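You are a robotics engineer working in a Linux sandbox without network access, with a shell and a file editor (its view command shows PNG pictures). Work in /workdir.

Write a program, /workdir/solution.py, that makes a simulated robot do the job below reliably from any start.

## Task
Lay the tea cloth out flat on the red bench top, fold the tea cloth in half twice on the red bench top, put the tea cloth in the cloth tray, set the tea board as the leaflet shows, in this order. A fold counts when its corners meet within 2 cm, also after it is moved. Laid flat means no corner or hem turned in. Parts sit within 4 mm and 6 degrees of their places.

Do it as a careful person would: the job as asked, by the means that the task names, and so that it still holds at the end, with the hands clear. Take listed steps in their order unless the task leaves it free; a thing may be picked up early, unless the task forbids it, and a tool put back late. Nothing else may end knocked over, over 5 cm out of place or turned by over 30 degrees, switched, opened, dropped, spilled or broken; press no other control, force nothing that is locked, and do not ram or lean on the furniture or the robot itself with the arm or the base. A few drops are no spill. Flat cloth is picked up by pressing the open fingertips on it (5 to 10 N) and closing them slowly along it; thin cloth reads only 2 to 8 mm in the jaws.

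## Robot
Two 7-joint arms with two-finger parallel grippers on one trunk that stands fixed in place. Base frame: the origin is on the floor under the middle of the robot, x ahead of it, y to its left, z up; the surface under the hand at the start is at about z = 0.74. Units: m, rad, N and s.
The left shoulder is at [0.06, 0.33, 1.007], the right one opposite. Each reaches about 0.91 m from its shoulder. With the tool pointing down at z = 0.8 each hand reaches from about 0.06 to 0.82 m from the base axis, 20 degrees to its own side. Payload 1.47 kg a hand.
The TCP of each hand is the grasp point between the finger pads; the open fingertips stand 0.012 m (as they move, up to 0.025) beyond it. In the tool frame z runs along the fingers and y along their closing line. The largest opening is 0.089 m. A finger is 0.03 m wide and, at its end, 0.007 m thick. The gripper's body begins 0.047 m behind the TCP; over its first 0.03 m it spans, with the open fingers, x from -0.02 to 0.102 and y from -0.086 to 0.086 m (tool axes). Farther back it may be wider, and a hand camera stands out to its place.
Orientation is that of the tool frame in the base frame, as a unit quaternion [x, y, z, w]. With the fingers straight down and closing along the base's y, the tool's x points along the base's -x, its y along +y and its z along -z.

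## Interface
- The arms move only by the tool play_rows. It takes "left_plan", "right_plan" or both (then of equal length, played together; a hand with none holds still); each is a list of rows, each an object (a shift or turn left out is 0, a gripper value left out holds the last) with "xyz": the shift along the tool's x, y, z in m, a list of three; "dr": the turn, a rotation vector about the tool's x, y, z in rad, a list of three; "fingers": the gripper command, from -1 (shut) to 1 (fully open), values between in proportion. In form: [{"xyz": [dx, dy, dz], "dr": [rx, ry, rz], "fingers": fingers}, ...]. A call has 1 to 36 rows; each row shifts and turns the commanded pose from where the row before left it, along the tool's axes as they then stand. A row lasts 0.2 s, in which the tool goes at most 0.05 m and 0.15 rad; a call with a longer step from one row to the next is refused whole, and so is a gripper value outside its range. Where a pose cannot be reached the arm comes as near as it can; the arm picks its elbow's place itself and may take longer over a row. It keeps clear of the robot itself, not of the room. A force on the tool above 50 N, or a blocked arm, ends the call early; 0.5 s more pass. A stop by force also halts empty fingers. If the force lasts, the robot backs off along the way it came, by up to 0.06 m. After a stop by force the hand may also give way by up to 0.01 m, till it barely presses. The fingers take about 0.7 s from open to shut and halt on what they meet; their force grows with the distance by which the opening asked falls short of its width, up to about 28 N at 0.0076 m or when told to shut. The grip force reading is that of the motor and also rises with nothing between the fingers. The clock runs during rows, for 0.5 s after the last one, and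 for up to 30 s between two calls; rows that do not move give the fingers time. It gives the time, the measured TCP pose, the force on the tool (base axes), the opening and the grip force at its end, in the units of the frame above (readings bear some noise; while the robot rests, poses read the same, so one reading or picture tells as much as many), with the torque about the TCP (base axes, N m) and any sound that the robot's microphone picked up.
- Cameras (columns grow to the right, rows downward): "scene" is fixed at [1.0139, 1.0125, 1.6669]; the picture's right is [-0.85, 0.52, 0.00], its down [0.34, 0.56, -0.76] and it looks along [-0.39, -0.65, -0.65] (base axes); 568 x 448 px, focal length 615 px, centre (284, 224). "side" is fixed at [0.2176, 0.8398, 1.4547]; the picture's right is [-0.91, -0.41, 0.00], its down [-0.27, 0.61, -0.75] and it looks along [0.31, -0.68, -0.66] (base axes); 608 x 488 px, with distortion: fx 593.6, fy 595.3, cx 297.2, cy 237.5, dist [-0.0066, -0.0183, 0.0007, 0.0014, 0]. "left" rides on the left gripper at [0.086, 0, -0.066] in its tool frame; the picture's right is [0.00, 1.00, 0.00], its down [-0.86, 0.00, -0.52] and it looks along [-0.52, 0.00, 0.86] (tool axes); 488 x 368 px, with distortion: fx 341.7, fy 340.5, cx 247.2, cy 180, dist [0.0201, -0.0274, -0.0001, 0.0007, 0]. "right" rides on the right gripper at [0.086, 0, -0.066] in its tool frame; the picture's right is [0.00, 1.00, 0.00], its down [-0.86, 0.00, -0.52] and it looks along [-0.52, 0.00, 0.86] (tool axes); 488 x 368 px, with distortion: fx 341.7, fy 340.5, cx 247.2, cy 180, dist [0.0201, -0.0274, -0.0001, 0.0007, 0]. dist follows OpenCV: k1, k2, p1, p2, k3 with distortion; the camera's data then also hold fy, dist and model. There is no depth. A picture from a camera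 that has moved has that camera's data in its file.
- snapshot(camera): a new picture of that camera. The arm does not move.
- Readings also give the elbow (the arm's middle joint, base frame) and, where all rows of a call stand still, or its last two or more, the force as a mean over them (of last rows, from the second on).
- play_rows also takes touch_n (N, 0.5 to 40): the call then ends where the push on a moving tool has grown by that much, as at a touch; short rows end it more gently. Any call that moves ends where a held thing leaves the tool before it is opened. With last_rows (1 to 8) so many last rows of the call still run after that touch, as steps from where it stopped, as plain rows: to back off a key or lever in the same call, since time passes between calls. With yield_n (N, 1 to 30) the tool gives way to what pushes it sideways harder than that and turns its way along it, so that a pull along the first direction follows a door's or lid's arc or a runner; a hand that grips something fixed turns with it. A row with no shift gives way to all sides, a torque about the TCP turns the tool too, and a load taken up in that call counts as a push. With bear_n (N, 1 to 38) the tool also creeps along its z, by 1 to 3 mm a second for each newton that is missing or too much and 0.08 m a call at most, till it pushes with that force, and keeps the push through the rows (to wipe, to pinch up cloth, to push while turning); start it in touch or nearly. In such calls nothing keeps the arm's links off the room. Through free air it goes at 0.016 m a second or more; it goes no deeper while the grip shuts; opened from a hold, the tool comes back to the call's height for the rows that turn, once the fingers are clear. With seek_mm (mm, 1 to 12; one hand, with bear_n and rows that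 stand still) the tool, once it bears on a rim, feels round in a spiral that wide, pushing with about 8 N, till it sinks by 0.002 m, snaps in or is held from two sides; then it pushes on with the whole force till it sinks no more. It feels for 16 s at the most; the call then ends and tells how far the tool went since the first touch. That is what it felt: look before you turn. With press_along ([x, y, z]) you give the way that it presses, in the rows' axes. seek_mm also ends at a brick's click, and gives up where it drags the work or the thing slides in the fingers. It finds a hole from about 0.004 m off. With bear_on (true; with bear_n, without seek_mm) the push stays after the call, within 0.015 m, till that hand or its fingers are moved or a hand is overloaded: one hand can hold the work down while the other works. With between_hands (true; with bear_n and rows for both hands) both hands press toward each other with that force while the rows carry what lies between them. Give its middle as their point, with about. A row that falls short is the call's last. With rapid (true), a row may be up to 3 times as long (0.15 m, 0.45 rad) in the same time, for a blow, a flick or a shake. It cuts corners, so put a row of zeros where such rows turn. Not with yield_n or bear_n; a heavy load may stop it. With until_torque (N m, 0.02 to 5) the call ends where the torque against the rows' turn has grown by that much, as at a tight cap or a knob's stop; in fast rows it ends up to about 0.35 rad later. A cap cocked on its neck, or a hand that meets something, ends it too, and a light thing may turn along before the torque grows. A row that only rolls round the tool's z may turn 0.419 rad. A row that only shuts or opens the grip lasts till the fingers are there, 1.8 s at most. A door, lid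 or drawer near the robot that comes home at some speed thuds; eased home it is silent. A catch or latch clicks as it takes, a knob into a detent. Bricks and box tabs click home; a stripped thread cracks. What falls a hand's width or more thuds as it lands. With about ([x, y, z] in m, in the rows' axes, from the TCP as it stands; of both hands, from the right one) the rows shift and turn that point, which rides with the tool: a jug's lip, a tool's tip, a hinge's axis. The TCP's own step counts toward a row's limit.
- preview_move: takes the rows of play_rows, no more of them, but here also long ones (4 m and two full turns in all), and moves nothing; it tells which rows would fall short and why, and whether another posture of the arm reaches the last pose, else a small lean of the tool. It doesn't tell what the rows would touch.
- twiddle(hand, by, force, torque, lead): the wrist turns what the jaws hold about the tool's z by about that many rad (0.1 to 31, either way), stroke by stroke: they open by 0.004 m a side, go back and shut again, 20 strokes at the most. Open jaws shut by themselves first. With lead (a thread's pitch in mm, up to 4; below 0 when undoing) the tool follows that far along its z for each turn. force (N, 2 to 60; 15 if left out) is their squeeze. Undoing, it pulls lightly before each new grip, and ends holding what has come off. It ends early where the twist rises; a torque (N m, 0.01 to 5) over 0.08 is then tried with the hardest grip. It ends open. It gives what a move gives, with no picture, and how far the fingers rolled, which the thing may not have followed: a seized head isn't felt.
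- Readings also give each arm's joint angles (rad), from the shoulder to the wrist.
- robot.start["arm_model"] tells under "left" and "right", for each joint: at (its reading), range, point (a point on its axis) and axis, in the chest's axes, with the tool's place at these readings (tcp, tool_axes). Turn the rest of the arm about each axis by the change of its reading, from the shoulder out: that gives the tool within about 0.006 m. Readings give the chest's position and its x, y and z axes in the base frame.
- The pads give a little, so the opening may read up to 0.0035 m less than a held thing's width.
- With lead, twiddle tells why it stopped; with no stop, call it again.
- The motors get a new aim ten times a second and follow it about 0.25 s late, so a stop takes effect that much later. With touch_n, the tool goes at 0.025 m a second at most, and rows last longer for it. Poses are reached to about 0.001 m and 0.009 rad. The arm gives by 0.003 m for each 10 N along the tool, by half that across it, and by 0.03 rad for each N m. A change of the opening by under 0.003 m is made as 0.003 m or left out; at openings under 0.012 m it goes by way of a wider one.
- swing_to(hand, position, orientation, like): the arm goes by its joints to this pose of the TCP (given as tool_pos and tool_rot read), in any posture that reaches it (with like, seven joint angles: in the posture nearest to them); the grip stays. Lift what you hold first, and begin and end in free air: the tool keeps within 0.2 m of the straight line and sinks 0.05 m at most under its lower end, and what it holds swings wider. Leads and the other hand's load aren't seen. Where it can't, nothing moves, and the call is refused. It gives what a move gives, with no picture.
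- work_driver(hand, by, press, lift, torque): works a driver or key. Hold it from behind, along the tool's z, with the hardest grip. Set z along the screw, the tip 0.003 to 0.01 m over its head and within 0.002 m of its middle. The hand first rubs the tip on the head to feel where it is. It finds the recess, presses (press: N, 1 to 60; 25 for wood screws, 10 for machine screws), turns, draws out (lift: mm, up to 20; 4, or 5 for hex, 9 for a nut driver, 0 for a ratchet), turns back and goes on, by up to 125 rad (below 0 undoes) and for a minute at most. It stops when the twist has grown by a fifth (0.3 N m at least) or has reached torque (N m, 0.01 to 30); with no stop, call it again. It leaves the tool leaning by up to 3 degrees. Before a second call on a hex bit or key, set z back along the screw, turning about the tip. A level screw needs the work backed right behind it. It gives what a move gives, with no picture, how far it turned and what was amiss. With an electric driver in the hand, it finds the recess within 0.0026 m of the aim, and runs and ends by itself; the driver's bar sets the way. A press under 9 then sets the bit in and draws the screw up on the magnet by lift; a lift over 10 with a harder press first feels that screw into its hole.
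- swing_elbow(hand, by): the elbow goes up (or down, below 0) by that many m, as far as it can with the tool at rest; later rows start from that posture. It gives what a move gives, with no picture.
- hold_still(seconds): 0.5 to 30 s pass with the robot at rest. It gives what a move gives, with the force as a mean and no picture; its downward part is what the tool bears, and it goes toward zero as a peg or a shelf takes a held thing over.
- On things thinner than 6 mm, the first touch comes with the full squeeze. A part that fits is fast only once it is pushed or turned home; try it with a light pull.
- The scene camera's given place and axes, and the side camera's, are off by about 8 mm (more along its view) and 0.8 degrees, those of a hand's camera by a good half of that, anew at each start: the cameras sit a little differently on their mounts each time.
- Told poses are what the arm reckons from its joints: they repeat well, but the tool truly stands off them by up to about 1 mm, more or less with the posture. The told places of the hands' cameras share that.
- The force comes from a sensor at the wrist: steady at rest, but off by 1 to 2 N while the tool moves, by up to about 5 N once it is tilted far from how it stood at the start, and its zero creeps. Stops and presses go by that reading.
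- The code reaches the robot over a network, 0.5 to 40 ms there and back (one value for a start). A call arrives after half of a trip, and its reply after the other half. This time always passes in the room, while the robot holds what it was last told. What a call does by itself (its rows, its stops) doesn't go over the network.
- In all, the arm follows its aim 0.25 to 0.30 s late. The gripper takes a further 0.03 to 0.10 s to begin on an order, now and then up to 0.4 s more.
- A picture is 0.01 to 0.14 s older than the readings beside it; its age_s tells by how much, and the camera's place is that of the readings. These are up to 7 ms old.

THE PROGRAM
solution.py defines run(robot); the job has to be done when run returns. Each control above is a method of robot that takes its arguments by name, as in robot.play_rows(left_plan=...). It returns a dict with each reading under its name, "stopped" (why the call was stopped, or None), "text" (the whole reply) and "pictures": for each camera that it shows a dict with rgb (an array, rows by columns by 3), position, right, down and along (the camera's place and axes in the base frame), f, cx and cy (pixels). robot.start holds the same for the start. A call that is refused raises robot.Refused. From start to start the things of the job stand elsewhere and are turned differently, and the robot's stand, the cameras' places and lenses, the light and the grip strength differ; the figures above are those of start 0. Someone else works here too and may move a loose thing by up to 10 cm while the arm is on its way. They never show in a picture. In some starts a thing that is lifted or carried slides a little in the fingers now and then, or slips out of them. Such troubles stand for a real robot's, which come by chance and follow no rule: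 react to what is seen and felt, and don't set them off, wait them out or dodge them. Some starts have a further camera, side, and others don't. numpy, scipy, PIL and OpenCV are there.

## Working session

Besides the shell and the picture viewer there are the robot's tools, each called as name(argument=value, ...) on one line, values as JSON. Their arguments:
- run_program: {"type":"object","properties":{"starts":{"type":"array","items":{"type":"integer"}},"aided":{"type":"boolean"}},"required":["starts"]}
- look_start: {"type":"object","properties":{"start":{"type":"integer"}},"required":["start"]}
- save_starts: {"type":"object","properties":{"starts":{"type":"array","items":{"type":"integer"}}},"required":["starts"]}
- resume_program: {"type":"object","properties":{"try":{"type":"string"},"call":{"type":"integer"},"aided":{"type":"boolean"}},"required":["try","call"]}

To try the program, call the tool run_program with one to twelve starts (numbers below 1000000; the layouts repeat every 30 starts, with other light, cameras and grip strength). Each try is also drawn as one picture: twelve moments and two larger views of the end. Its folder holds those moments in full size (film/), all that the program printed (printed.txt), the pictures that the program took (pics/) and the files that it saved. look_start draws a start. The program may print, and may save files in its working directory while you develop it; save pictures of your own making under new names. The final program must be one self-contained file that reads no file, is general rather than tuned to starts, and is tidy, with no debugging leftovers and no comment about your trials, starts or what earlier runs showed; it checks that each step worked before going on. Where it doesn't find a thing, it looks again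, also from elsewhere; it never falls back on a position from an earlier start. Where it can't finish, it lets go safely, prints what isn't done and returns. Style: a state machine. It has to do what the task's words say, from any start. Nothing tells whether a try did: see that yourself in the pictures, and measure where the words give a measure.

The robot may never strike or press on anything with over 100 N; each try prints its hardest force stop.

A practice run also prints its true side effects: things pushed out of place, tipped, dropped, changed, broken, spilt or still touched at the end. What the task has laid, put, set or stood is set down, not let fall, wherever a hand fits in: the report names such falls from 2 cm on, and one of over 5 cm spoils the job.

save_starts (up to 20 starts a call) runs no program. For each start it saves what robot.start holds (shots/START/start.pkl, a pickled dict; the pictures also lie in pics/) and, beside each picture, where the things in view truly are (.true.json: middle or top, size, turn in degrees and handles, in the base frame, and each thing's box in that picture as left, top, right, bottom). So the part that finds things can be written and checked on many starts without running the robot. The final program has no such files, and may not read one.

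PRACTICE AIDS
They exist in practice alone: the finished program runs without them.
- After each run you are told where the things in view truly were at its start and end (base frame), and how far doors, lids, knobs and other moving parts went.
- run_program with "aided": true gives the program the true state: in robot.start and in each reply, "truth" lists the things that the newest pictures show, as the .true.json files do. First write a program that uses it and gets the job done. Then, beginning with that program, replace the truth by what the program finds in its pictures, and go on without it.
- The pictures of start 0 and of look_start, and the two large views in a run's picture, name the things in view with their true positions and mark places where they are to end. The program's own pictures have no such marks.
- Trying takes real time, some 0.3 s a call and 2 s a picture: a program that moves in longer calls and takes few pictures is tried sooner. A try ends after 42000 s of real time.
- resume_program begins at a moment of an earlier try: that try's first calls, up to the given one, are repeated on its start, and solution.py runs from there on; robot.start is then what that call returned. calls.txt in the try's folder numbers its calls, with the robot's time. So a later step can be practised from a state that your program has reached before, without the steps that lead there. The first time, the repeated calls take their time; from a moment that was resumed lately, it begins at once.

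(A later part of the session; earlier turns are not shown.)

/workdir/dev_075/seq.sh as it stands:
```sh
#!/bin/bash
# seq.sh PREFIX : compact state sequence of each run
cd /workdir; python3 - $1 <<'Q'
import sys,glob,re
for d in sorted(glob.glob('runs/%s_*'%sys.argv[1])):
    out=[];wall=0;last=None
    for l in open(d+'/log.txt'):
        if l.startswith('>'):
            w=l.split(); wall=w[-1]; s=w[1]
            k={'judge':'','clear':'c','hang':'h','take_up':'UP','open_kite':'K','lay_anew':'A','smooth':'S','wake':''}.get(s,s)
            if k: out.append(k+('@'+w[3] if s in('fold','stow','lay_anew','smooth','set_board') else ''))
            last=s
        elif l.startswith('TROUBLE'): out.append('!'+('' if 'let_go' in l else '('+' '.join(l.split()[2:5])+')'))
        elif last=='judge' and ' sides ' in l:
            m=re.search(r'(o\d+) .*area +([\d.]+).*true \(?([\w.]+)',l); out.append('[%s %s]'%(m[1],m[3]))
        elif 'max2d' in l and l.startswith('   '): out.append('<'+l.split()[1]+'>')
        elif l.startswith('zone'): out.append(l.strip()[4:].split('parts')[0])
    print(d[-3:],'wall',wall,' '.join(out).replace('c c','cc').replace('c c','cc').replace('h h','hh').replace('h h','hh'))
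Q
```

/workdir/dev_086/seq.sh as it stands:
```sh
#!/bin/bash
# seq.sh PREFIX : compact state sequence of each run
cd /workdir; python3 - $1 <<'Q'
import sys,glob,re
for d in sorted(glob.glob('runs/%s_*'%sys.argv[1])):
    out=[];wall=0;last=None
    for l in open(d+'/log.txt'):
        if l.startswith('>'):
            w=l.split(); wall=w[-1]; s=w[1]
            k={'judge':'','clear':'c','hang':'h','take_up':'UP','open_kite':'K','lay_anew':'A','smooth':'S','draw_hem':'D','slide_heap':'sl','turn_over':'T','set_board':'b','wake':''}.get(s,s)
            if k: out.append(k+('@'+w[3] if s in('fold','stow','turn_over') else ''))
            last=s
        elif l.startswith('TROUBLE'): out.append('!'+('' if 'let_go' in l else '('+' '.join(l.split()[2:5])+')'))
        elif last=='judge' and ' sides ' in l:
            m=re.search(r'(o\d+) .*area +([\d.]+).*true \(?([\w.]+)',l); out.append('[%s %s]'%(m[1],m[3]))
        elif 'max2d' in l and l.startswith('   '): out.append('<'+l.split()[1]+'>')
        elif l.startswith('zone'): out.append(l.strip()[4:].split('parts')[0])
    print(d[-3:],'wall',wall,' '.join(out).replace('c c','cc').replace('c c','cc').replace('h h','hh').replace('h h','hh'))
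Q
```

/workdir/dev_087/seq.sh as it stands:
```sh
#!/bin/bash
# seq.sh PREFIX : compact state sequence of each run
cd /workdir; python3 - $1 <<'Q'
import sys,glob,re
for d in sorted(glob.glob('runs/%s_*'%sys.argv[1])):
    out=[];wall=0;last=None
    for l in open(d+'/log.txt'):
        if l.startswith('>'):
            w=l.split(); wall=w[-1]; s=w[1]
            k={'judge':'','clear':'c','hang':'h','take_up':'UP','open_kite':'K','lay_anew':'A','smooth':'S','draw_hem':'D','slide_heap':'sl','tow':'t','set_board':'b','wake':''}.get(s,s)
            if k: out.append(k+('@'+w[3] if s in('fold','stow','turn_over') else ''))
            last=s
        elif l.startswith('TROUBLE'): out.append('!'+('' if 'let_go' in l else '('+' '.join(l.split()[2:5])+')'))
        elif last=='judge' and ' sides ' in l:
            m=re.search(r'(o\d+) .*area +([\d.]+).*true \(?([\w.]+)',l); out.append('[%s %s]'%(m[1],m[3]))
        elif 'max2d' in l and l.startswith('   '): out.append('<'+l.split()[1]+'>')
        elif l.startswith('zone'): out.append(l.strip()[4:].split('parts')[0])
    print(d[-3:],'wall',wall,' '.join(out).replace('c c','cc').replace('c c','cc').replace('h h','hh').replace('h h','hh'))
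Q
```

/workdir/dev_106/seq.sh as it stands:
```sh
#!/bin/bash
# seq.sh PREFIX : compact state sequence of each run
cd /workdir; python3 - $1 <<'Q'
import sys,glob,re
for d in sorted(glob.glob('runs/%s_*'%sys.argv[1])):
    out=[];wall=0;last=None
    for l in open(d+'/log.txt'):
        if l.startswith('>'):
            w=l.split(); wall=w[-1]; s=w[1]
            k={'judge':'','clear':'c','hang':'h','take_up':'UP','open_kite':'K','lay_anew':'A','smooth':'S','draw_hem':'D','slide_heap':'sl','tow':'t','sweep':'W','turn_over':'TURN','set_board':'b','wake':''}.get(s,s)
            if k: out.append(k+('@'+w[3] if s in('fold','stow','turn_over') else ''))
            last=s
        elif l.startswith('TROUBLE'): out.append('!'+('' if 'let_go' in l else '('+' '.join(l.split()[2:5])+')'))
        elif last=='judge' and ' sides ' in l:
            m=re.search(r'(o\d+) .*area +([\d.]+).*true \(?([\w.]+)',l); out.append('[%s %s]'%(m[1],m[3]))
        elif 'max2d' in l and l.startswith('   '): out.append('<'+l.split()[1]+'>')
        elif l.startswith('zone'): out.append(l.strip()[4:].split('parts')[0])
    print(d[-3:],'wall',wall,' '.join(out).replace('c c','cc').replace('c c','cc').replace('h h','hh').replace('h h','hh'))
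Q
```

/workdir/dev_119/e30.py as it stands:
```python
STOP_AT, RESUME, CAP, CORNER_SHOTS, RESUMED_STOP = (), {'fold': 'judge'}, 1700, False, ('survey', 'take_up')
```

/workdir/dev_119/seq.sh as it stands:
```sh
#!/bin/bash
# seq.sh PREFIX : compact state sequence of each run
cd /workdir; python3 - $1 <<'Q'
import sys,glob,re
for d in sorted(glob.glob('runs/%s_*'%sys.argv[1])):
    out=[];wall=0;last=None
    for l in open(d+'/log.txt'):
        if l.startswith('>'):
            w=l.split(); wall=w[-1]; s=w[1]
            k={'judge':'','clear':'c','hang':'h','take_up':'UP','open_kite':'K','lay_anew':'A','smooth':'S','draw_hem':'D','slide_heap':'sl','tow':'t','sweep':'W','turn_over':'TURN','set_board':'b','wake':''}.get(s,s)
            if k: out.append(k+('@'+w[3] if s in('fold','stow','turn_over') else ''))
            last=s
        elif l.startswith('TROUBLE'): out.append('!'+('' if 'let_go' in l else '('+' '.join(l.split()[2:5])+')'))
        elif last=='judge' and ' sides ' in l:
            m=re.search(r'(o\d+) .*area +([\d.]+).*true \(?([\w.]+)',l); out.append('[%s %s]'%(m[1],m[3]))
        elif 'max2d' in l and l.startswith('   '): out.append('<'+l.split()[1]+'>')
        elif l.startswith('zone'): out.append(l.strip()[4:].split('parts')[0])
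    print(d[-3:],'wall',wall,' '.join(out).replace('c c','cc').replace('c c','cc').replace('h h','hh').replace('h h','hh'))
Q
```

```bash
cd /workdir; bash dev/seq.sh 123 | sed 's/b b/bb/g; s/b b/bb/g'
```

```text
346 wall 1485  [ .525 -.045] near .325 far .79  cccccccc [o1 0.26] sl [o2 0.34] D [o3 0.45] A [o4 0.87] S [o5 0.98] S [o6 0.99] fold@275 <17> stow@325 <17> judge_tray <16> survey bbbbbbbbbbb
347 wall 2748  [.525 .   ] near .325 far .76  ccccc [o1 0.25] sl [o2 0.28] D [o3 0.46] A [o4 0.77] t [o5 0.87] S [o6 0.88] A [o7 0.84] t [o8 0.88] S [o9 0.85] S [o10 0.86] A [o11 0.83] S [o12 0.27] sl [o13 0.27] sl [o14 0.27] D [o15 0.28] D [o16 0.3] A [o17 0.65] t [o18 0.79] S [o19 0.79] A [o20 0.82] S [o21 0.86] A [o22 0.8] S [o23 0.82] t [o24 0.88] S [o25 0.88] A [o26 0.83] S [o27 0.88] t [o28 0.9] S [o29 0.88] A [o30 0.83] S [o31 0.86] S [o32 0.91] A [o33 0.86] S [o34 0.81] S [o35 0.88] t [o36 0.9] S [o37 0.88] A [o38 0.85] S
348 wall 2680  [ .57 -.08] near .38 far .85  cc !(move was stopped:) survey cccccc [o1 0.24] D [o2 0.26] A [o3 0.82] S [o4 0.96] S [o5 0.9] t [o6 0.93] A [o7 0.92] S [o8 0.9] S [o9 0.93] A [o10 0.86] S [o11 0.91] S [o12 0.95] A [o13 0.84] S [o14 0.9] S [o15 0.99] t [o16 0.98] TURN@544 [o17 0.69] t [o18 0.7] t [o19 0.71] A [o20 0.79] t [o21 0.8] S [o22 0.75] sl [o23 0.75] A [o24 0.76] t [o25 0.78] t [o26 0.79] A !(pinchholds no) [o27 0.75] D [o28 0.76] A [o29 0.95] S [o30 0.98] S [o31 0.98] fold@814 <23> !(folds are not) [o39 0.27] <23> UP [o40 0.47] A
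349 wall 1980  [ .52 -.08] near .32 far .9  cccc !(grip on the) survey ccccc [o1 0.3] sl [o2 0.3] sl [o3 0.3] D [o4 0.3] D [o5 0.3] D [o6 0.3] UP [o7 0.28] sl [o8 0.28] D [o9 0.32] D [o10 0.42] D [o11 0.6] A [o12 0.84] S [o13 0.91] S [o14 0.89] A [o15 0.85] t [o16 0.96] S [o17 0.94] S [o18 1.0] fold@467 <16> stow@518 <16> judge_tray <13> survey bbbbbbbbb
350 wall 2033  [.525 .   ] near .325 far .73  ccccccccc [o1 0.24] sl [o2 0.29] D [o3 0.51] A [o4 0.92] S [o5 0.99] S [o6 1.0] fold@290 <10> stow@343 <10> judge_tray <9> survey bbbbbb !(caddy does not) survey bbbbbbb !(cup does not) survey b !(cup does not) survey bbbb
351 wall 1679  [ .46  -.015] near .23 far .775  ccccccc [o1 0.27] sl [o2 0.36] D [o3 0.46] A [o4 0.89] S [o5 0.95] S [o6 0.98] fold@259 <16> stow@311 <16> judge_tray <9> survey b !(grip on the) survey bb !(move was stopped:) survey bbb !(move was stopped:) survey bbbbbbbbbbb
352 wall 2206  [.48  .035] near .275 far .835  cccccccc [o1 0.24] sl [o2 0.27] D [o3 0.49] A [o4 0.95] S [o5 0.94] t [o6 0.97] A [o7 0.9] S [o8 0.94] S [o9 1.0] S [o10 1.0] t [o11 0.99] A [o12 0.95] S [o13 1.0] S [o14 1.0] A [o15 0.93] S [o16 1.0] fold@491 <13> stow@543 <13> judge_tray <20> survey bbbbbbbbbbbbb
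353 wall 1768  [ .46  -.055] near .225 far .6799999999999999  cccccc !(move was stopped:) survey ccc [o1 0.24] sl [o2 0.26] D [o3 0.52] A [o4 0.83] S [o5 0.85] S [o6 0.95] S [o7 0.99] fold@350 <15> stow@401 <15> judge_tray <13> survey bbb !(move was stopped:) survey b !(move was stopped:) survey bbbbbbbbbbb
361 wall 1831  [.48 .  ] near .27 far .8049999999999999  cccccccc [o1 0.24] sl [o2 0.28] D [o3 0.42] A [o4 0.75] t [o5 0.87] S [o6 0.94] S [o7 0.9] t [o8 0.91] A [o9 0.96] S [o10 0.95] S [o11 1.0] fold@366 <15> stow@416 <15> judge_tray <11> survey bbbbbbbbbbbbb
365 wall 2552  [.48 .  ] near .28 far .785  cccccc !(grip on the) survey cccc [o1 0.3] sl [o2 0.33] D [o3 0.45] A [o4 0.65] t [o5 0.67] A [o6 0.7] t [o7 0.75] t [o8 0.72] A [o9 0.85] S [o10 0.92] S [o11 0.93] t [o12 0.94] A [o13 0.9] S [o14 0.93] S [o15 0.94] A [o16 0.92] S [o17 0.95] S [o18 0.99] S [o19 0.99] fold@591 <14> stow@641 <14> judge_tray <13> survey b !(pot does not) survey bbbbbbbbbbbb
367 wall 2896  [ .52 -.01] near .32 far .775  cccccc shift_heap survey c shift_heap survey c shift_heap survey c [o4 0.34] sl [o5 0.37] sl [o6 0.37] sl [o7 0.37] D [o8 0.4] D [o9 0.39] D [o10 0.35] UP [o11 0.32] A [o12 0.56] D [o13 0.58] A [o14 0.66] t [o15 0.66] t [o16 0.66] t [o17 0.68] t [o18 0.68] t [o19 0.68] t [o20 0.68] D [o21 0.63] A [o22 0.72] t [o23 0.71] t [o24 0.75] t [o25 0.72] D [o26 0.73] A [o27 0.66] UP [o28 0.4] D !(hard lies under) [o29 0.44] D [o30 0.51] D [o31 0.53] A !(move was stopped:) [o32 0.72] t [o33 0.72] A [o34 0.79] S [o35 0.84] t [o36 0.84] A [o37 0.78] S [o38 0.83] S [o39 0.81] A [o40 0.91] S [o41 0.95] S [o42 0.96] S [o43 0.95] t [o44 0.93] A [o45 0.92] S
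371 wall 1882  [ .52  -.055] near .32 far .79  ccccccccc [o1 0.23] sl [o2 0.27] D [o3 0.45] D [o4 0.56] A [o5 0.8] S [o6 0.81] t [o7 0.91] S [o8 0.97] S [o9 0.94] t [o10 0.93] A [o11 0.95] S [o12 0.98] fold@400 <10> stow@463 <10> judge_tray <10> survey bbbbbbbbbbb
```

```bash
cd /workdir; wc -l dev/m_*.py dev/top.py dev/x_dbg.py dev/e30.py; cat dev/top.py; cat dev/final.py; cat dev/mk.sh; cat dev/e30.py
```

```text
   136 dev/m_arm.py
   355 dev/m_bench.py
   751 dev/m_cloth.py
   153 dev/m_geo.py
   228 dev/m_job.py
   273 dev/m_parts.py
   101 dev/m_view.py
    14 dev/top.py
   127 dev/x_dbg.py
     1 dev/e30.py
  2139 total
"""Lays the tea cloth flat, folds it twice, puts it in the tray and sets the tea board.

The program is a state machine (Job). It sees with the two hands' cameras alone; Bench keeps
what they have shown, Parts moves the tea set, and Spreader and Folder handle the cloth.
"""
from collections import Counter, namedtuple
from contextlib import contextmanager, suppress
from itertools import chain, permutations, product

import cv2
import numpy as np
from scipy import ndimage, optimize, spatial
from scipy.spatial.transform import Rotation as Rot

"""builds the clean solution.py"""
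import re, subprocess
parts = [open('/workdir/dev/%s.py' % n).read().strip('\n') for n in 'm_geo m_arm m_view m_bench m_parts m_cloth m_job'.split()]
src = open('/workdir/dev/top.py').read() + '\n\n\n'.join(parts) + '\n\n\ndef run(robot):\n    Job(robot).work()\n'
src = '\n'.join(l for l in src.split('\n') if not re.match(r'\s*(\w+ = )?dbg\(', l))
src = src.replace('self.shot = self.robot.snapshot(camera=hand)\n        view = View(self.shot["pictures"][hand],', 'picture = self.robot.snapshot(camera=hand)["pictures"][hand]\n        view = View(picture,')
assert 'dbg' not in src and 'log(' not in src.replace('np.log(', '') and '.shot' not in src
compile(src, 'solution.py', 'exec')
open('/workdir/solution.py', 'w').write(src)
subprocess.run(['python3', '/workdir/dev/names.py'])
print(len(src.split('\n')), 'lines')
#!/bin/bash
cd /workdir/dev; cat head.py m_geo.py m_arm.py m_view.py m_bench.py m_parts.py m_cloth.py m_job.py x_dbg.py "$@" > ../solution.py; python3 -m py_compile ../solution.py && rm -rf ../__pycache__
python3 /workdir/dev/names.py
STOP_AT, RESUME, CAP, CORNER_SHOTS, RESUMED_STOP = (), {'fold': 'judge'}, 1900, False, ()
```

```bash
cd /workdir; cat dev/m_job.py
```

```text
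class Job:
    """The state machine. Each state is a method that returns the name of the next one."""

    STEPS = ("lay the cloth flat", "fold the cloth twice", "put the cloth in the tray", "set the tea board")
    STATES = {  # how often a state may be entered, and the state that follows if it goes wrong
        "wake": (3, "wake"), "clear": (30, "survey"), "survey": (20, "survey"), "shift_heap": (4, "survey"),
        "judge": (250, "survey"), "slide_heap": (30, "judge"), "draw_hem": (40, "judge"), "lay_anew": (40, "judge"),
        "tow": (70, "judge"), "smooth": (50, "judge"), "turn_over": (12, "judge"), "shake_out": (16, "judge"),
        "fold": (7, "judge"), "stow": (9, "survey"), "judge_tray": (10, "survey"), "set_board": (50, "survey")}
    MEANS = {  # from how large a share of the cloth on which means are tried in turn, while none gets it further
        0.8: "smooth tow" + " lay_anew smooth smooth" * 3 + " tow turn_over" + " lay_anew smooth smooth" * 3,
        0.6: "tow lay_anew tow tow lay_anew draw_hem lay_anew",
        0.0: "lay_anew draw_hem lay_anew draw_hem lay_anew draw_hem lay_anew"}

    def __init__(self, robot):
        self.arms = Arms(robot)
        self.bench = Bench(self.arms)
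        self.parts = Parts(self.arms, self.bench)
        self.spreader = Spreader(self.arms, self.bench)
        self.folder = Folder(self.arms, self.bench)
        self.done, self.tries = 0, Counter()
        self.cloth_at = self.sight = None
        self.start_afresh(0.0)

    def start_afresh(self, share):
        """Forgets which means were tried, as the cloth lies in a new way."""
        self.best_share, self.lately, self.towed = share, Counter(), []
        if share < 0.6:
            self.trailed = []

    def work(self):
        state = "wake"
        state = dbg(restore, self, state)
        while state:
            dbg(enter, self, state)
            most, fallback = self.STATES[state]
            self.tries[state] += 1
            self.lately[state] += 1
            if self.tries[state] > most:
                break
            try:
                state = getattr(self, state)()
            except (Trouble, ValueError, IndexError) as trouble:
                print("%s: %s" % (state, trouble))
                dbg(trouble_log, self, trouble)
                self.let_go()
                state = fallback
        self.let_go()
        if self.done < len(self.STEPS):
            print("Not done: " + ", ".join(self.STEPS[self.done:]))

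    def let_go(self):
        """Frees both hands and takes them to their places of rest."""
        for _ in range(3):
            try:
                if self.bench.zone is not None:
                    self.spreader.let_go()
                self.arms.park(HANDS)
                return
            except Trouble as trouble:
                dbg(log, "TROUBLE in let_go", trouble)
                print("letting go: %s" % trouble)
                self.arms.untangle()

    def wake(self):
        for hand in HANDS:
            self.arms.swing(hand, HOME[hand])
        self.bench.survey()
        self.bench.calibrate()
        self.bench.choose_zone()
        dbg(log, "zone", self.bench.zone, "near", self.bench.near, "far", self.bench.far, "parts", len(self.bench.loose))
        return "clear"

    def survey(self):
        self.bench.survey()
        return "set_board" if self.done >= 3 else "clear"

    def clear(self):
        """Moves one part out of the way of the cloth."""
        bench = self.bench

        def cost(places):
            return (norm(places - part.at) + 0.4 * (reach("left", places) > 0.68) + 9 * (bench.tray.distance(places) < 0.1)
                    + np.where(bench.out_of_way(places) > 0.012, 0, np.inf))

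        blocking = sorted((part for part in bench.loose if bench.out_of_way(part.at) < 0), key=lambda part: -bench.out_of_way(part.at))
        for part in blocking:
            if self.parts.move_aside(part, cost):
                return "clear"
        for hand in HANDS:
            self.parts.retire(hand)
        self.cloth_at = bench.heap_middle()
        if self.cloth_at is None:
            return "judge_tray"
        bench.clutter &= ~bench.heap
        hidden = len(bench.loose) < len(SEATS) and not self.tries["judge"] and not self.tries["shift_heap"]
        return "shift_heap" if hidden or blocking and self.tries["shift_heap"] < 3 else "judge"

    def shift_heap(self):
        """Takes the cloth off parts that it hides or hems in."""
        sight = self.spreader.look("left", self.cloth_at, 0.45)
        self.arms.park(["left"])
        self.spreader.shift_heap(sight)
        return "survey"

    def judge(self):
        """Looks how the cloth lies, and picks the means to get it flat."""
        sight = self.sight = self.spreader.look("left", self.cloth_at, 0.53)
        self.arms.park(["left"])
        self.cloth_at, share = sight.centre, sight.open_share()
        if sight.is_stack():
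            return "stow" if self.done == 2 else "shake_out"
        if not self.best_share - 0.2 < share < self.best_share + 0.03:
            self.start_afresh(share)
        if norm(sight.centre - self.bench.zone) > TOW_RANGE + 0.02 and self.lately["slide_heap"] < 2:
            return "slide_heap"
        self.done = int(sight.is_flat())
        if self.done:
            return "fold" if share > 0.99 or self.lately["smooth"] > 1 else "smooth"
        sharp = share > 0.8 and sight.cuts.max() < BLUNT and self.lately["smooth"] < 2
        barred = {"smooth": sight.cuts.max() > 0.07, "tow": sharp,
                  "lay_anew": not self.spreader.hem_grips(sight), "turn_over": not self.spreader.hem_grips(sight, [-1])}
        due = Counter()
        for state in next(means for least, means in self.MEANS.items() if share > least).split():
            due[state] += 1
            if self.lately[state] < due[state] and not barred.get(state):
                return state
        return "shake_out"

    def slide_heap(self):
        if self.spreader.slide_heap(self.sight):
            self.cloth_at = self.bench.zone
        return "judge"

    def draw_hem(self):
        if self.spreader.draw_hem(self.sight, self.lately["draw_hem"] - 1):
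            self.cloth_at = self.bench.zone
        return "judge"

    def tow(self):
        way = self.spreader.tow(self.sight, self.towed)
        if way is not None:
            self.towed.append(way)
            self.cloth_at = self.bench.zone
        return "judge"

    def shake_out(self):
        """Lifts the cloth by one spot, each time by another, and lays it down loosely for a new beginning."""
        self.start_afresh(0.0)
        self.done, self.cloth_at = 0, self.sight.centre
        hand = self.spreader.take_up(self.sight, 2.4 * self.tries["shake_out"])
        self.cloth_at = self.bench.zone
        self.spreader.put_down(hand, self.bench.zone, 0.17)
        return "judge"

    def lay_anew(self):
        self.cloth_at = self.bench.zone
        options = self.spreader.hem_grips(self.sight, trailed=self.trailed)
        lay = options[0 if self.sight.open_share() > 0.75 else (self.lately["lay_anew"] - 1) % len(options)]
        self.trailed = self.trailed[-4:] + [lay]
        self.spreader.lay_anew(lay.grips, lay.trail)
        turn = np.arccos(lay.trail) - lay.bearing
        self.trailed = [old._replace(bearing=old.bearing + turn) for old in self.trailed]
        return "judge"

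    def turn_over(self):
        self.cloth_at, self.trailed = self.bench.zone, []
        self.spreader.turn_over(self.spreader.hem_grips(self.sight, [-1])[0].grips)
        return "judge"

    def smooth(self):
        self.spreader.smooth(self.sight)
        return "judge"

    def fold(self):
        self.start_afresh(0.0)
        self.cloth_at = self.folder.fold_second(self.folder.take_side(self.folder.fold_first(self.sight)))
        sight = self.folder.look("left", self.cloth_at, 0.35, 0.008)
        dbg(log, "notch %.3f" % sight.corner_gap(0))
        if not sight.is_folded(0):
            raise Trouble("the folds are not clean")
        self.done = 2
        return "stow"

    def stow(self):
        """Draws the folded cloth into the tray, unless a part has to be moved out of its way first."""
        bench = self.bench
        bench.find_tray()
        sight = self.folder.look("left", self.cloth_at, 0.35, 0.008)
        self.cloth_at = sight.centre
        if not sight.is_stack():
            raise Trouble("the folds are not clean")
        tail, edge = sight.middles[np.argsort(sight.middles[:, 0])[[0, -1]]]
        bench.track = bench.tow_track(tail, angle_of(edge - tail), 10)
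        if self.lately["stow"] == 1 and any(bench.off_track(part.at) < -0.02 for part in bench.loose):
            self.arms.park(["left"])
            return "survey"
        self.folder.stow(edge, *bench.track)
        return "judge_tray"

    def judge_tray(self):
        """Looks whether the cloth lies in the tray with its corners together; if not, it is taken out again."""
        self.bench.find_tray()
        tray = self.bench.tray
        sight = self.sight = self.folder.look("left", tray.centre, 0.35, 0.013, tray)
        self.arms.park(["left"])
        dbg(log, "notch %.3f" % sight.corner_gap(self.bench.track[1][-1]))
        if self.done < 2 or not sight.is_folded(self.bench.track[1][-1]) or tray.distance(sight.edge).max() > 0.008:
            return "shake_out"
        self.done = 3
        return "survey"

    def set_board(self):
        """Checks the board, and brings the next part of the leaflet nearer to it or sets it."""
        bench = self.bench
        view = self.parts.review_board()
        seat = next((seat for seat in SEATS if seat not in bench.seated), None)
        if seat is None:
            self.done = 4
            return None
        bench.loose = [part for part in bench.loose if not part.base]
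        bench.loose += self.parts.strays(view, seat)
        parts = sorted((part for part in bench.loose if part.kind is seat.kind), key=lambda part: (-part.base, norm(part.at - bench.board.centre)))
        if not parts:
            raise Trouble("the %s is not in view" % seat.kind.name)
        if not self.parts.bring_near(parts[0], seat):
            self.parts.seat(parts[0], seat)
        return "set_board"
```

```bash
cd /workdir; sed -n 1,400p dev/m_cloth.py
```

```text
CLOTH_SIDE = 0.295
CHECK = 0.0297
FIRST_STRIPES = np.array([0.003, 0.025])  # how far from a hem the first stripe of the check may lie
SHUT_TIP = tip_length(0.003)
PLEAT = 0.055
HEM_INSET = 0.014
BLUNT = 0.0105
TOW_RANGE = 0.085
SIDE_OPENING = 0.06
FLAP_TRACK = (  # in the second fold: how far the hand still has to go, its shift to the first fold, its height and its lean
    (0.18, 0, 0.05, 0.4), (0.13, 0, 0.05, 0.2), (0.06, 0, 0.042, 0.1), (0.015, 0, 0.028, -0.1), (0, -0.001, 0.018, -0.45))


def tips_at(hand, xy, height, yaw, lean=(0, 0)):
    """The pose with the shut fingertips at a height over a place of the bench."""
    return pose_at(hand, above(xy, height), yaw, lean, beyond=SHUT_TIP)


def level_lean(hand, xy, yaw):
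    """The lean that a far place needs, made about the closing line so that both fingertips stay level."""
    outward = tips_at(hand, xy, 0, yaw)[4:]
    return heading(yaw) * np.clip(outward @ outward / (outward @ heading(yaw) + 1e-9), -0.6, 0.6)


def outline_of(mask, grid):
    """The edge of a region, anticlockwise, as points 2 mm apart."""
    found = cv2.findContours(mask.astype(np.uint8), cv2.RETR_EXTERNAL, cv2.CHAIN_APPROX_NONE)[0]
    edge = max(found, key=len)[:, 0, ::-1].astype(float)
    edge = grid.low + grid.cell * ndimage.gaussian_filter1d(edge, 1.5, axis=0, mode="wrap")
    edge = np.vstack([edge, edge[:1]])
    run = np.r_[0, np.cumsum(norm(np.diff(edge, axis=0)))]
    even = np.arange(0, run[-1], 0.002)
    edge = np.c_[np.interp(even, run, edge[:, 0]), np.interp(even, run, edge[:, 1])]
    return edge if cv2.contourArea(edge.astype(np.float32), True) > 0 else edge[::-1]


def fit_line(points):
    way = np.linalg.svd(points - points.mean(0), full_matrices=False)[2][0]
    return points.mean(0), way * np.sign(way @ (points[-1] - points[0]) + 1e-12)


def crossing(first, second):
    (p, e), (q, f) = first, second
    return p + e * np.linalg.solve(np.c_[e, -f], q - p)[0]


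Hem = namedtuple("Hem", "way length")
Corner = namedtuple("Corner", "at hems skew index")
Lay = namedtuple("Lay", "grips trail bearing")  # the grips at a hem, which way along x the cloth is to trail, and which of its sides


def corners_of(edge):
    """The corners of an outline, with the straight edges that leave them."""
    ahead, behind = np.roll(edge, -9, 0) - edge, np.roll(edge, 9, 0) - edge
    bend = np.arctan2(ahead[:, 0] * behind[:, 1] - ahead[:, 1] * behind[:, 0], (ahead * behind).sum(1)) % (2 * PI)
    corners = []
    for i in np.flatnonzero((bend == ndimage.minimum_filter1d(bend, 15, mode="wrap")) & (bend < 2.3)):
        lines, hems = [], []
        for way in (1, -1):
            points = edge[(i + way * np.arange(160)) % len(edge)]
            count = 10
            while count < 159:
                sag = (points[3:count + 1] - points[3]) @ across(unit(points[count + 1] - points[3]))
                if abs(sag).max() > 0.003 + 0.00005 * count:
                    break
                count += 1
            lines.append(fit_line(points[3:min(count, 36)]))
            hems.append(Hem(lines[-1][1], count * 0.002))
        angle = np.arccos(np.clip(hems[0].way @ hems[1].way, -1, 1))
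        if 0.5 < angle < 2.3:
            tip = crossing(*lines)
            corners.append(Corner(tip if norm(tip - edge[i]) < 0.008 else edge[i], hems, abs(angle - PI / 2), i))
    return corners


def quad_of(edge):
    """The four corners that the straight sides of a roughly rectangular outline make."""
    box = cv2.boxPoints(cv2.minAreaRect((edge * 1000).astype(np.float32))) / 1000
    lines = []
    for p, q in zip(box, np.roll(box, -1, 0)):
        along, off = (edge - p) @ unit(q - p) / norm(q - p), abs((edge - p) @ across(unit(q - p)))
        points = edge[(along > 0.1) & (along < 0.9) & (off < 0.03)]
        lines.append(fit_line(points if len(points) >= 10 else np.array([p, q])))
    return np.array([crossing(lines[i - 1], lines[i]) for i in range(4)])


def cloth_cells(view, grid, level):
    image, shown = view.plan(grid, BENCH_Z + level, view.tints())
    mask = shown & (image[..., 0] > 0.3) & (image[..., 1] > -0.17) & (image[..., 2] > -0.9)
    return ndimage.binary_opening(ndimage.binary_closing(mask, iterations=2))


def inward_of(edge, span):
    """The way into a region at each point of its outline."""
    ways = np.roll(edge, -span, 0) - np.roll(edge, span, 0)
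    return ways[:, ::-1] * [-1, 1] / norm(ways)[:, None]


def beat_along(edge, light, grid):
    """For each point of an outline, how well the check repeats along it: well at a hem, badly at a fold on the bias."""
    rows = grid.sample(light, edge[:, None] + np.arange(0.004, 0.021, 0.004)[:, None] * inward_of(edge, 5)[:, None])
    rows -= ndimage.gaussian_filter1d(rows, 7, axis=0, mode="wrap")
    wave = rows.mean(1) * np.exp(2j * PI * 0.002 * np.arange(len(edge)) / CHECK)
    real, imaginary, power = ndimage.gaussian_filter1d([wave.real, wave.imag, (rows ** 2).mean(1)], 10, mode="wrap")
    return 2 * (real ** 2 + imaginary ** 2) / (power + 1e-9)


def stripes_from(edge, light, grid):
    """For each point of an outline, the strength and phase of the stripes that run beside it, as a complex number."""
    depths = np.arange(0.003, 0.003 + CHECK, 0.001)
    rows = grid.sample(light, edge[:, None] + depths[:, None] * inward_of(edge, 9)[:, None])
    rows = rows.mean(1, keepdims=True) - rows
    return (rows * np.exp(2j * PI * depths / CHECK)).mean(1) / (rows.std(1) + 1e-9)


class Sight:
    """The cloth as it lies in a picture."""

    def __init__(self, view, grid, allowed, level):
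        image, shown = view.plan(grid, BENCH_Z + level)
        mask = largest(ndimage.binary_fill_holes(cloth_cells(view, grid, level) & allowed))
        self.area = mask.sum() * grid.cell ** 2
        if self.area < 0.004:
            raise Trouble("the cloth is not in view")
        self.edge = outline_of(mask, grid)
        light = np.log(image[..., 0] + np.float32(10))
        self.beat, self.stripes = beat_along(self.edge, light, grid), stripes_from(self.edge, light, grid)
        self.centre = grid.points()[mask].mean(0)
        depth = ndimage.distance_transform_edt(mask)
        self.core = grid.points()[depth > 0.8 * depth.max()]
        self.inner = grid.points()[depth > min(0.028 / grid.cell, 0.8 * depth.max())]
        room = ndimage.distance_transform_edt(shown & allowed) * grid.cell
        self.corners = [c for c in corners_of(self.edge) if grid.sample(room, c.at) > 0.004]
        self.quad = quad_of(self.edge)
        self.sides = norm(self.quad - np.roll(self.quad, 1, 0))
        self.middles = (self.quad + np.roll(self.quad, 1, 0)) / 2
        self.tips, self.cuts = map(np.array, zip(*[self.corner_near(i) for i in range(4)]))

    def corner_near(self, i):
        """Where the hems at a corner of the quad meet, and how far short of that the cloth ends."""
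        corner = self.quad[i]
        out = unit(unit(corner - self.quad[i - 1]) + unit(corner - self.quad[i - 3]))
        at = np.argmax(self.edge @ out)
        lines = [fit_line(self.edge[(at + way * np.arange(14, 34)) % len(self.edge)]) for way in (1, -1)]
        if abs(lines[0][1] @ lines[1][1]) > 0.6:
            return corner, max((corner - self.edge[at]) @ out, 0.02)
        tip = crossing(*lines)
        return tip, max((tip - self.edge[at]) @ out, (corner - self.edge[at]) @ out - 0.003)

    def dent(self):
        """How far the outline falls back from the quad, away from its corners."""
        inward = np.array([(self.edge - p) @ across(unit(q - p)) for p, q in zip(self.quad, np.roll(self.quad, -1, 0))])
        return abs(inward).min(0)[norm(self.edge[:, None] - self.quad).min(1) > 0.02].max()

    def open_share(self):
        return self.area / CLOTH_SIDE ** 2

    def blunt_towards(self, way):
        """How much more is missing at the corners on the side that a way points to than at the others."""
        return np.sign((self.quad - self.centre) @ way) @ np.clip(self.cuts - 0.007, 0, 0.03)

    def hem_fit(self, way):
        """How well the stripes fit a hem on the side that a way points to."""
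        side = ((self.edge - self.centre) @ way > 0) & (abs((self.edge - self.centre) @ across(way)) < 0.09)
        return (self.stripes[side].mean() * np.exp(-2j * PI * FIRST_STRIPES / CHECK)).real.max()

    def short_towards(self, way):
        """How short the cloth is along a way, weighted by how likely it is turned under on that side."""
        doubt = np.clip(0.7 + 4 * (self.hem_fit(-way) - self.hem_fit(way)), -0.5, 1.3)
        return doubt * np.clip(CLOTH_SIDE - 0.012 - np.ptp(self.edge @ way), 0, 0.03)

    def corner_gap(self, bearing):
        """How far apart the corners of the folded cloth show in its outline, if its first fold faces about this way."""
        ways = self.middles - np.roll(self.middles, 2, 0)
        way = unit(ways[np.argmax(ways @ heading(bearing))])
        tips = [self.edge[np.argmax(self.edge @ (left * across(way) - back * way))] for left, back in ((1, 0.3), (0.3, 1))]
        return norm(tips[0] - tips[1])

    def is_flat(self):
        return self.open_share() > 0.97 and self.sides.min() > 0.285 and self.cuts.max() < BLUNT and self.dent() < 0.008

    def is_stack(self):
        return 0.12 < self.sides.min() and self.sides.max() < 0.175 and self.dent() < 0.02

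    def is_folded(self, bearing):
        return self.is_stack() and self.sides.max() < 0.168 and self.dent() < 0.012 and self.corner_gap(bearing) < 0.0195

    def stretches(self):
        """Stretches of the outline that may be hems, as their likelihood and indices, the likeliest first."""
        edge, count = self.edge, len(self.edge)
        ahead, behind = (np.roll(edge, -12, 0) - edge) @ [1, 1j], (edge - np.roll(edge, 12, 0)) @ [1, 1j]
        bend = np.angle(ahead / behind).clip(0, 1.5)
        total = np.r_[0, np.cumsum(np.tile(self.beat - 0.22, 3))] * 0.002
        first, steps = np.mgrid[:count, 60:152]
        last = (first + steps) % count
        scores = total[first + steps] - total[first] + norm(edge[last] - edge[first]) - 0.002 * steps + 0.02 * (bend[first] + bend[last])
        while scores.max() > 0.06:
            best = np.unravel_index(scores.argmax(), scores.shape)
            yield scores[best], (first[best] + np.arange(steps[best] + 1)) % count
            scores[abs((first + steps / 2 - first[best] - steps[best] / 2 + count / 2) % count - count / 2) < 70] = 0

    def span_and_sag(self, path):
        """How far apart the ends of a stretch are, and how far its points lie inward of the line between them."""
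        points = self.edge[path] - self.edge[path[0]]
        return norm(points[-1]), points @ across(unit(points[-1]))

    def whole_hems(self):
        """The hems that lie nearly straight, anticlockwise: each end's place and the way along the hem from there."""
        hems = []
        for score, path in self.stretches():
            span, sag = self.span_and_sag(path)
            if score > 0.085 and span > 0.235 and abs(sag).max() < 0.033:
                lines = [(self.edge[own[0]], *fit_line(self.edge[own[5:38]])) for own in (path, path[::-1])]
                hems.append([(middle + way * (way @ (end - middle)), way) for end, middle, way in lines])
        return hems

    def straight_sides(self):
        """The same for the sides of the quad, as far as the outline keeps to them."""
        hems = []
        for start, end in zip(self.quad, np.roll(self.quad, -1, 0)):
            way = unit(end - start) * np.sign(across(end - start) @ (self.centre - start))
            runs = (self.edge[abs((self.edge - start) @ across(way)) < 0.009] - start) @ way
            if len(runs) and np.ptp(runs) > 0.21:
                ends = [self.edge[np.argmin(norm(self.edge - start - run * way))] for run in (runs.min() + 0.02, runs.max() - 0.02)]
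                hems.append([(ends[0] - 0.02 * way, way), (ends[1] + 0.02 * way, -way)])
        return hems

    def slack_hems(self):
        """Pairs of spots on the cloth that a slack hem may join, the likelier ones first."""
        paths = [(1 + score, path) for score, path in self.stretches() if self.span_and_sag(path)[0] > 0.18]
        for p, q in permutations(self.corners, 2):
            path = (p.index + np.arange((q.index - p.index) % len(self.edge) + 1)) % len(self.edge)
            span, sag = self.span_and_sag(path)
            if len(path) < 165 and 0.11 < span < 0.25:
                straight = sum(min(hem.length, 0.1) for hem in p.hems + q.hems)
                paths.append((straight + 0.3 * self.beat[path].mean() - 0.2 * (p.skew + q.skew) - 3 * sag.max(), path))
        spots = self.edge + 0.018 * inward_of(self.edge, 9)
        return [spots[path[[0, -1]]] for _, path in sorted(paths, key=lambda option: -option[0])]


def lay_track(length, drag):
    """How far a hand still has to go, and its height, as it lays down what hangs from it."""
    arc = [(1.0, 1.0, 1.0), (0.66, 0.79, 0.5), (0.24, 0.39, 0.3), (0.06, 0.16, 0.2)]
    return ([(length + drag + 0.025, length + 0.025)]
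            + [(length * far + drag * share, length * high) for far, high, share in arc] + [(0, 0.01)])


def scrape_track(far):
    """The same for a cloth whose end is let down over an edge so far away, and then drawn back across it."""
    return [(far - run, high) for run, high in ((-0.025, 0.31), (-0.025, 0.235), (0.07, 0.185), (0.17, 0.09), (0.215, 0.04), (far - 0.01, 0.03), (far, 0.01))]


class Cloth:
    """Looks at the cloth, pinches it and lets it go."""

    def __init__(self, arms, bench):
        self.arms, self.bench = arms, bench
        self.inward = {}

    def look(self, hand, at, distance=0.5, level=0.002, within=None):
        grid = Grid(at - 0.3, at + 0.3, 0.0015)
        self.arms.move({hand: view_pose(above(at - [0.06 * distance, 0], 0), distance, PI, hand=hand)}, width=OPEN)
        view = self.arms.view(hand)
        sight = Sight(view, grid, within.distance(grid.points()) < 0.04 if within else self.bench.open_cells(grid), level)
        dbg(show_sight, self, view, sight, grid)
        return sight

    def retire(self, hands):
        self.arms.shift(hands, [0, 0, 0.1])
        self.arms.park(hands)

    def lift_off(self, hands):
        """Takes hands off the cloth, slowly at first, and opens them in case it has caught between the fingers."""
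        self.arms.nudge({hand: [np.array([0, 0, z]) for z in (0.0007,) * 5 + (0.01, 0.015)] for hand in hands})
        self.arms.grip(hands, 0.06)
        self.retire(hands)

    def holds(self, hand):
        return 0.0006 < self.arms.width(hand) < 0.012

    def let_go(self):
        """Lays down whatever hangs from the hands, and takes them away."""
        arms, zone = self.arms, self.bench.zone
        holders = [hand for hand in HANDS if self.holds(hand) and arms.tip(hand)[2] > BENCH_Z + 0.04]
        away = [hand for hand in HANDS if hand not in holders and norm(arms.pose(hand)[:3] - arms.rest[hand][:3]) > 0.03]
        for hand in away:
            arms.grip([hand], np.clip(arms.width(hand) + 0.02, 0.05, OPEN))
        for hand in sorted(away, key=lambda hand: -arms.pose(hand)[0]):
            arms.shift([hand], [0, 0, max(BENCH_Z + 0.16 - arms.pose(hand)[2], 0)], step=0.02, rapid=False)
            arms.park([hand])
        if holders:
            arms.move({hand: [tips_at(hand, zone + [far, SIDE[hand] * 0.1], high, arms.pose(hand)[3])
                              for far, high in ((0.05, 0.3), (0.02, 0.15), (-0.1, 0.03))] for hand in holders}, step=0.03, rapid=False)
            arms.grip(holders, 0.05)
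            arms.shift(holders, [0, 0, 0.05], step=0.02, rapid=False)
            self.retire(holders)

    def grip_yaw(self, hand, place, way, turn=None):
        """The yaw for jaws that close along a way; with a turn, they are to lay out the cloth afterwards."""
        ends = [] if turn is None else [self.bench.zone + [x, SIDE[hand] * 0.15] for x in (-0.15, 0.15)]
        changes = np.array([0] + [turn + easy_yaw(hand, place) - easy_yaw(hand, end) for end in ends])

        def cost(yaw):
            strain = abs(twist(hand, place, yaw) + changes).max()
            facing = heading(yaw + (turn or 0))
            distances, heights = self.bench.surroundings(place - 0.09 * heading(yaw))
            return (max(strain, 2.2) + 10 * max(strain - 2.8, 0) + max(facing[1] * SIDE[hand], 0) + 0.05 * facing[0]
                    + 100 * max(0.045 - distances[heights > 0.07].min(), 0))
        return min((angle_of(way) + PI / 2, angle_of(way) - PI / 2), key=cost)

    def strain(self, places, yaws):
        """How hard it is for both hands to work at these places at once."""
        gap = min(arm_gap({hand: tips_at(hand, places[hand], z, yaws[hand]) for hand in HANDS}) for z in (0, 0.12))
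        return 10 * sum(max(reach(hand, places[hand]) - 0.66, 0) for hand in HANDS) + 100 * max(-0.003 - gap, 0)

    def pinch(self, grips, width, lead=1.0, lift=0.025):
        """Gathers a pleat. Each hand's grip is the place of its outer finger, the way to its inner
        finger and its yaw; with a lead of 1 the inner finger stays put, with 0 both move alike."""
        arms = self.arms
        ways = {}
        for hand, (place, inward, yaw) in grips.items():
            middle = place + inward * (width / 2 + 0.0035)
            lean = level_lean(hand, middle, yaw)
            ways[hand] = [pose_at(hand, above(middle, z), yaw, lean, tip_length(width)) for z in (0.12, 0.035)]
        arms.move(ways, width=width)
        for hand in grips:
            arms.shift([hand], [0, 0, BENCH_Z - 0.008 - arms.tip(hand)[2]], step=0.005, touch_n=3)
        self.inward.update({hand: rotation(arms.pose(hand)).T @ np.r_[grips[hand][1], 0] for hand in grips})
        self.slide_jaws(grips, np.r_[np.arange(width, 0.0125, -0.006), 0], lead, 9)
        arms.shift(grips, [0, 0, lift], step=0.0125)
        dbg(st, arms, "held", grips)
        if not all(self.holds(hand) for hand in grips):
            raise Trouble("the pinch holds no cloth")

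    def slide_jaws(self, hands, widths, lead, force):
        plans = {hand: [{}, {}] + [{"fingers": finger_command(new), "xyz": (self.inward[hand] * lead * (old - new) / 2).tolist()}
                                   for old, new in zip(widths, widths[1:])] + [{}] for hand in hands}
        self.arms.play(plans, bear_n=force)

    def unpinch(self, hands, width=PLEAT, lead=1.0, floor=0.002):
        """Presses the pleats down and draws them out again."""
        arms = self.arms
        arms.move({hand: arms.pose(hand) + [0, 0, BENCH_Z + floor - arms.tip(hand)[2], 0, 0, 0] for hand in hands}, step=0.01)
        self.slide_jaws(hands, np.r_[0.003, np.arange(0.012, width + 0.008, 0.006)], lead, 6)
        arms.shift(hands, [0, 0, 0.04], step=0.02, rapid=False)

    def slip_off(self, hand, width, *then):
        """Opens a hand a little and draws it back along its fingers."""
        arms = self.arms
        arms.grip([hand], width)
        pose = arms.pose(hand)
        arms.move({hand: [pose - np.r_[0.033 * rotation(pose)[:, 2], 0, 0, 0], *then]}, step=0.02)


class Spreader(Cloth):
    """Gets the cloth to lie flat."""

    def take_up(self, sight, bearing):
        """Takes the cloth by the top of a heap, or else by a pleat on one side, and lifts it. Returns the hand."""
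        arms = self.arms
        top, place = (points[np.argmax(points @ heading(bearing))] for points in (sight.core, sight.inner))
        hand = "left" if reach("left", place) < max(reach("right", place), 0.62) else "right"
        way = across(unit(place - SHOULDER[hand][:2]))
        yaw = self.grip_yaw(hand, place, way)
        if sight.open_share() < 0.6 and sight.dent() > 0.02:
            arms.move({hand: [tips_at(hand, top, z, yaw) for z in (0.13, 0.075)]}, width=0.04)
            arms.move({hand: tips_at(hand, top, 0.02, yaw)}, step=0.005, touch_n=2)
            arms.grip([hand], 0)
            dbg(st, arms, "ridge", [hand])
            if not self.holds(hand):
                arms.grip([hand], 0.06)
        if not self.holds(hand):
            self.pinch({hand: (place - 0.025 * way, way, yaw)}, 0.043, 0)
        arms.move({hand: tips_at(hand, arms.tip(hand), 0.42, yaw)}, step=0.03)
        return hand

    def put_down(self, hand, place, spread):
        """Lets down what hangs from a hand, drawing it out by so much to either side of a place."""
        spots = [(place + [0, SIDE[hand] * spread * share], high) for share, high in ((-0.7, 0.42), (-0.7, 0.32), (0.2, 0.15), (1, 0.03))]
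        self.arms.move({hand: [tips_at(hand, spot, high, easy_yaw(hand, place)) for spot, high in spots]}, step=0.03)
        self.arms.grip([hand], 0.05)
        self.lift_off([hand])

    def stretch(self, most):
        arms = self.arms
        apart = arms.tip("left") - arms.tip("right")
        arms.move({hand: arms.pose(hand) + np.r_[SIDE[hand] * unit(apart) * (most - norm(apart)) / 2, 0, 0, 0] for hand in HANDS},
                  step=0.005, touch_n=1.5)
        dbg(log, "stretch", norm(apart), norm(arms.tip("left") - arms.tip("right")))
        return norm(arms.tip("left") - arms.tip("right"))

    def lay_pair(self, trail, press=True):
        """Lifts the hem that both hands hold, squares it to the robot and lays it down, trailing to +x or -x.
        Trailing to -x, the bench's edge scrapes out what is turned under."""
        arms, zone = self.arms, self.bench.zone
        apart = (arms.tip("left") - arms.tip("right"))[:2]
        middle = (arms.tip("left") + arms.tip("right"))[:2] / 2
        turn, most = wrap(PI / 2 - angle_of(apart)), norm(apart) + 0.03
        yaws = {hand: arms.pose(hand)[3] for hand in HANDS}
```

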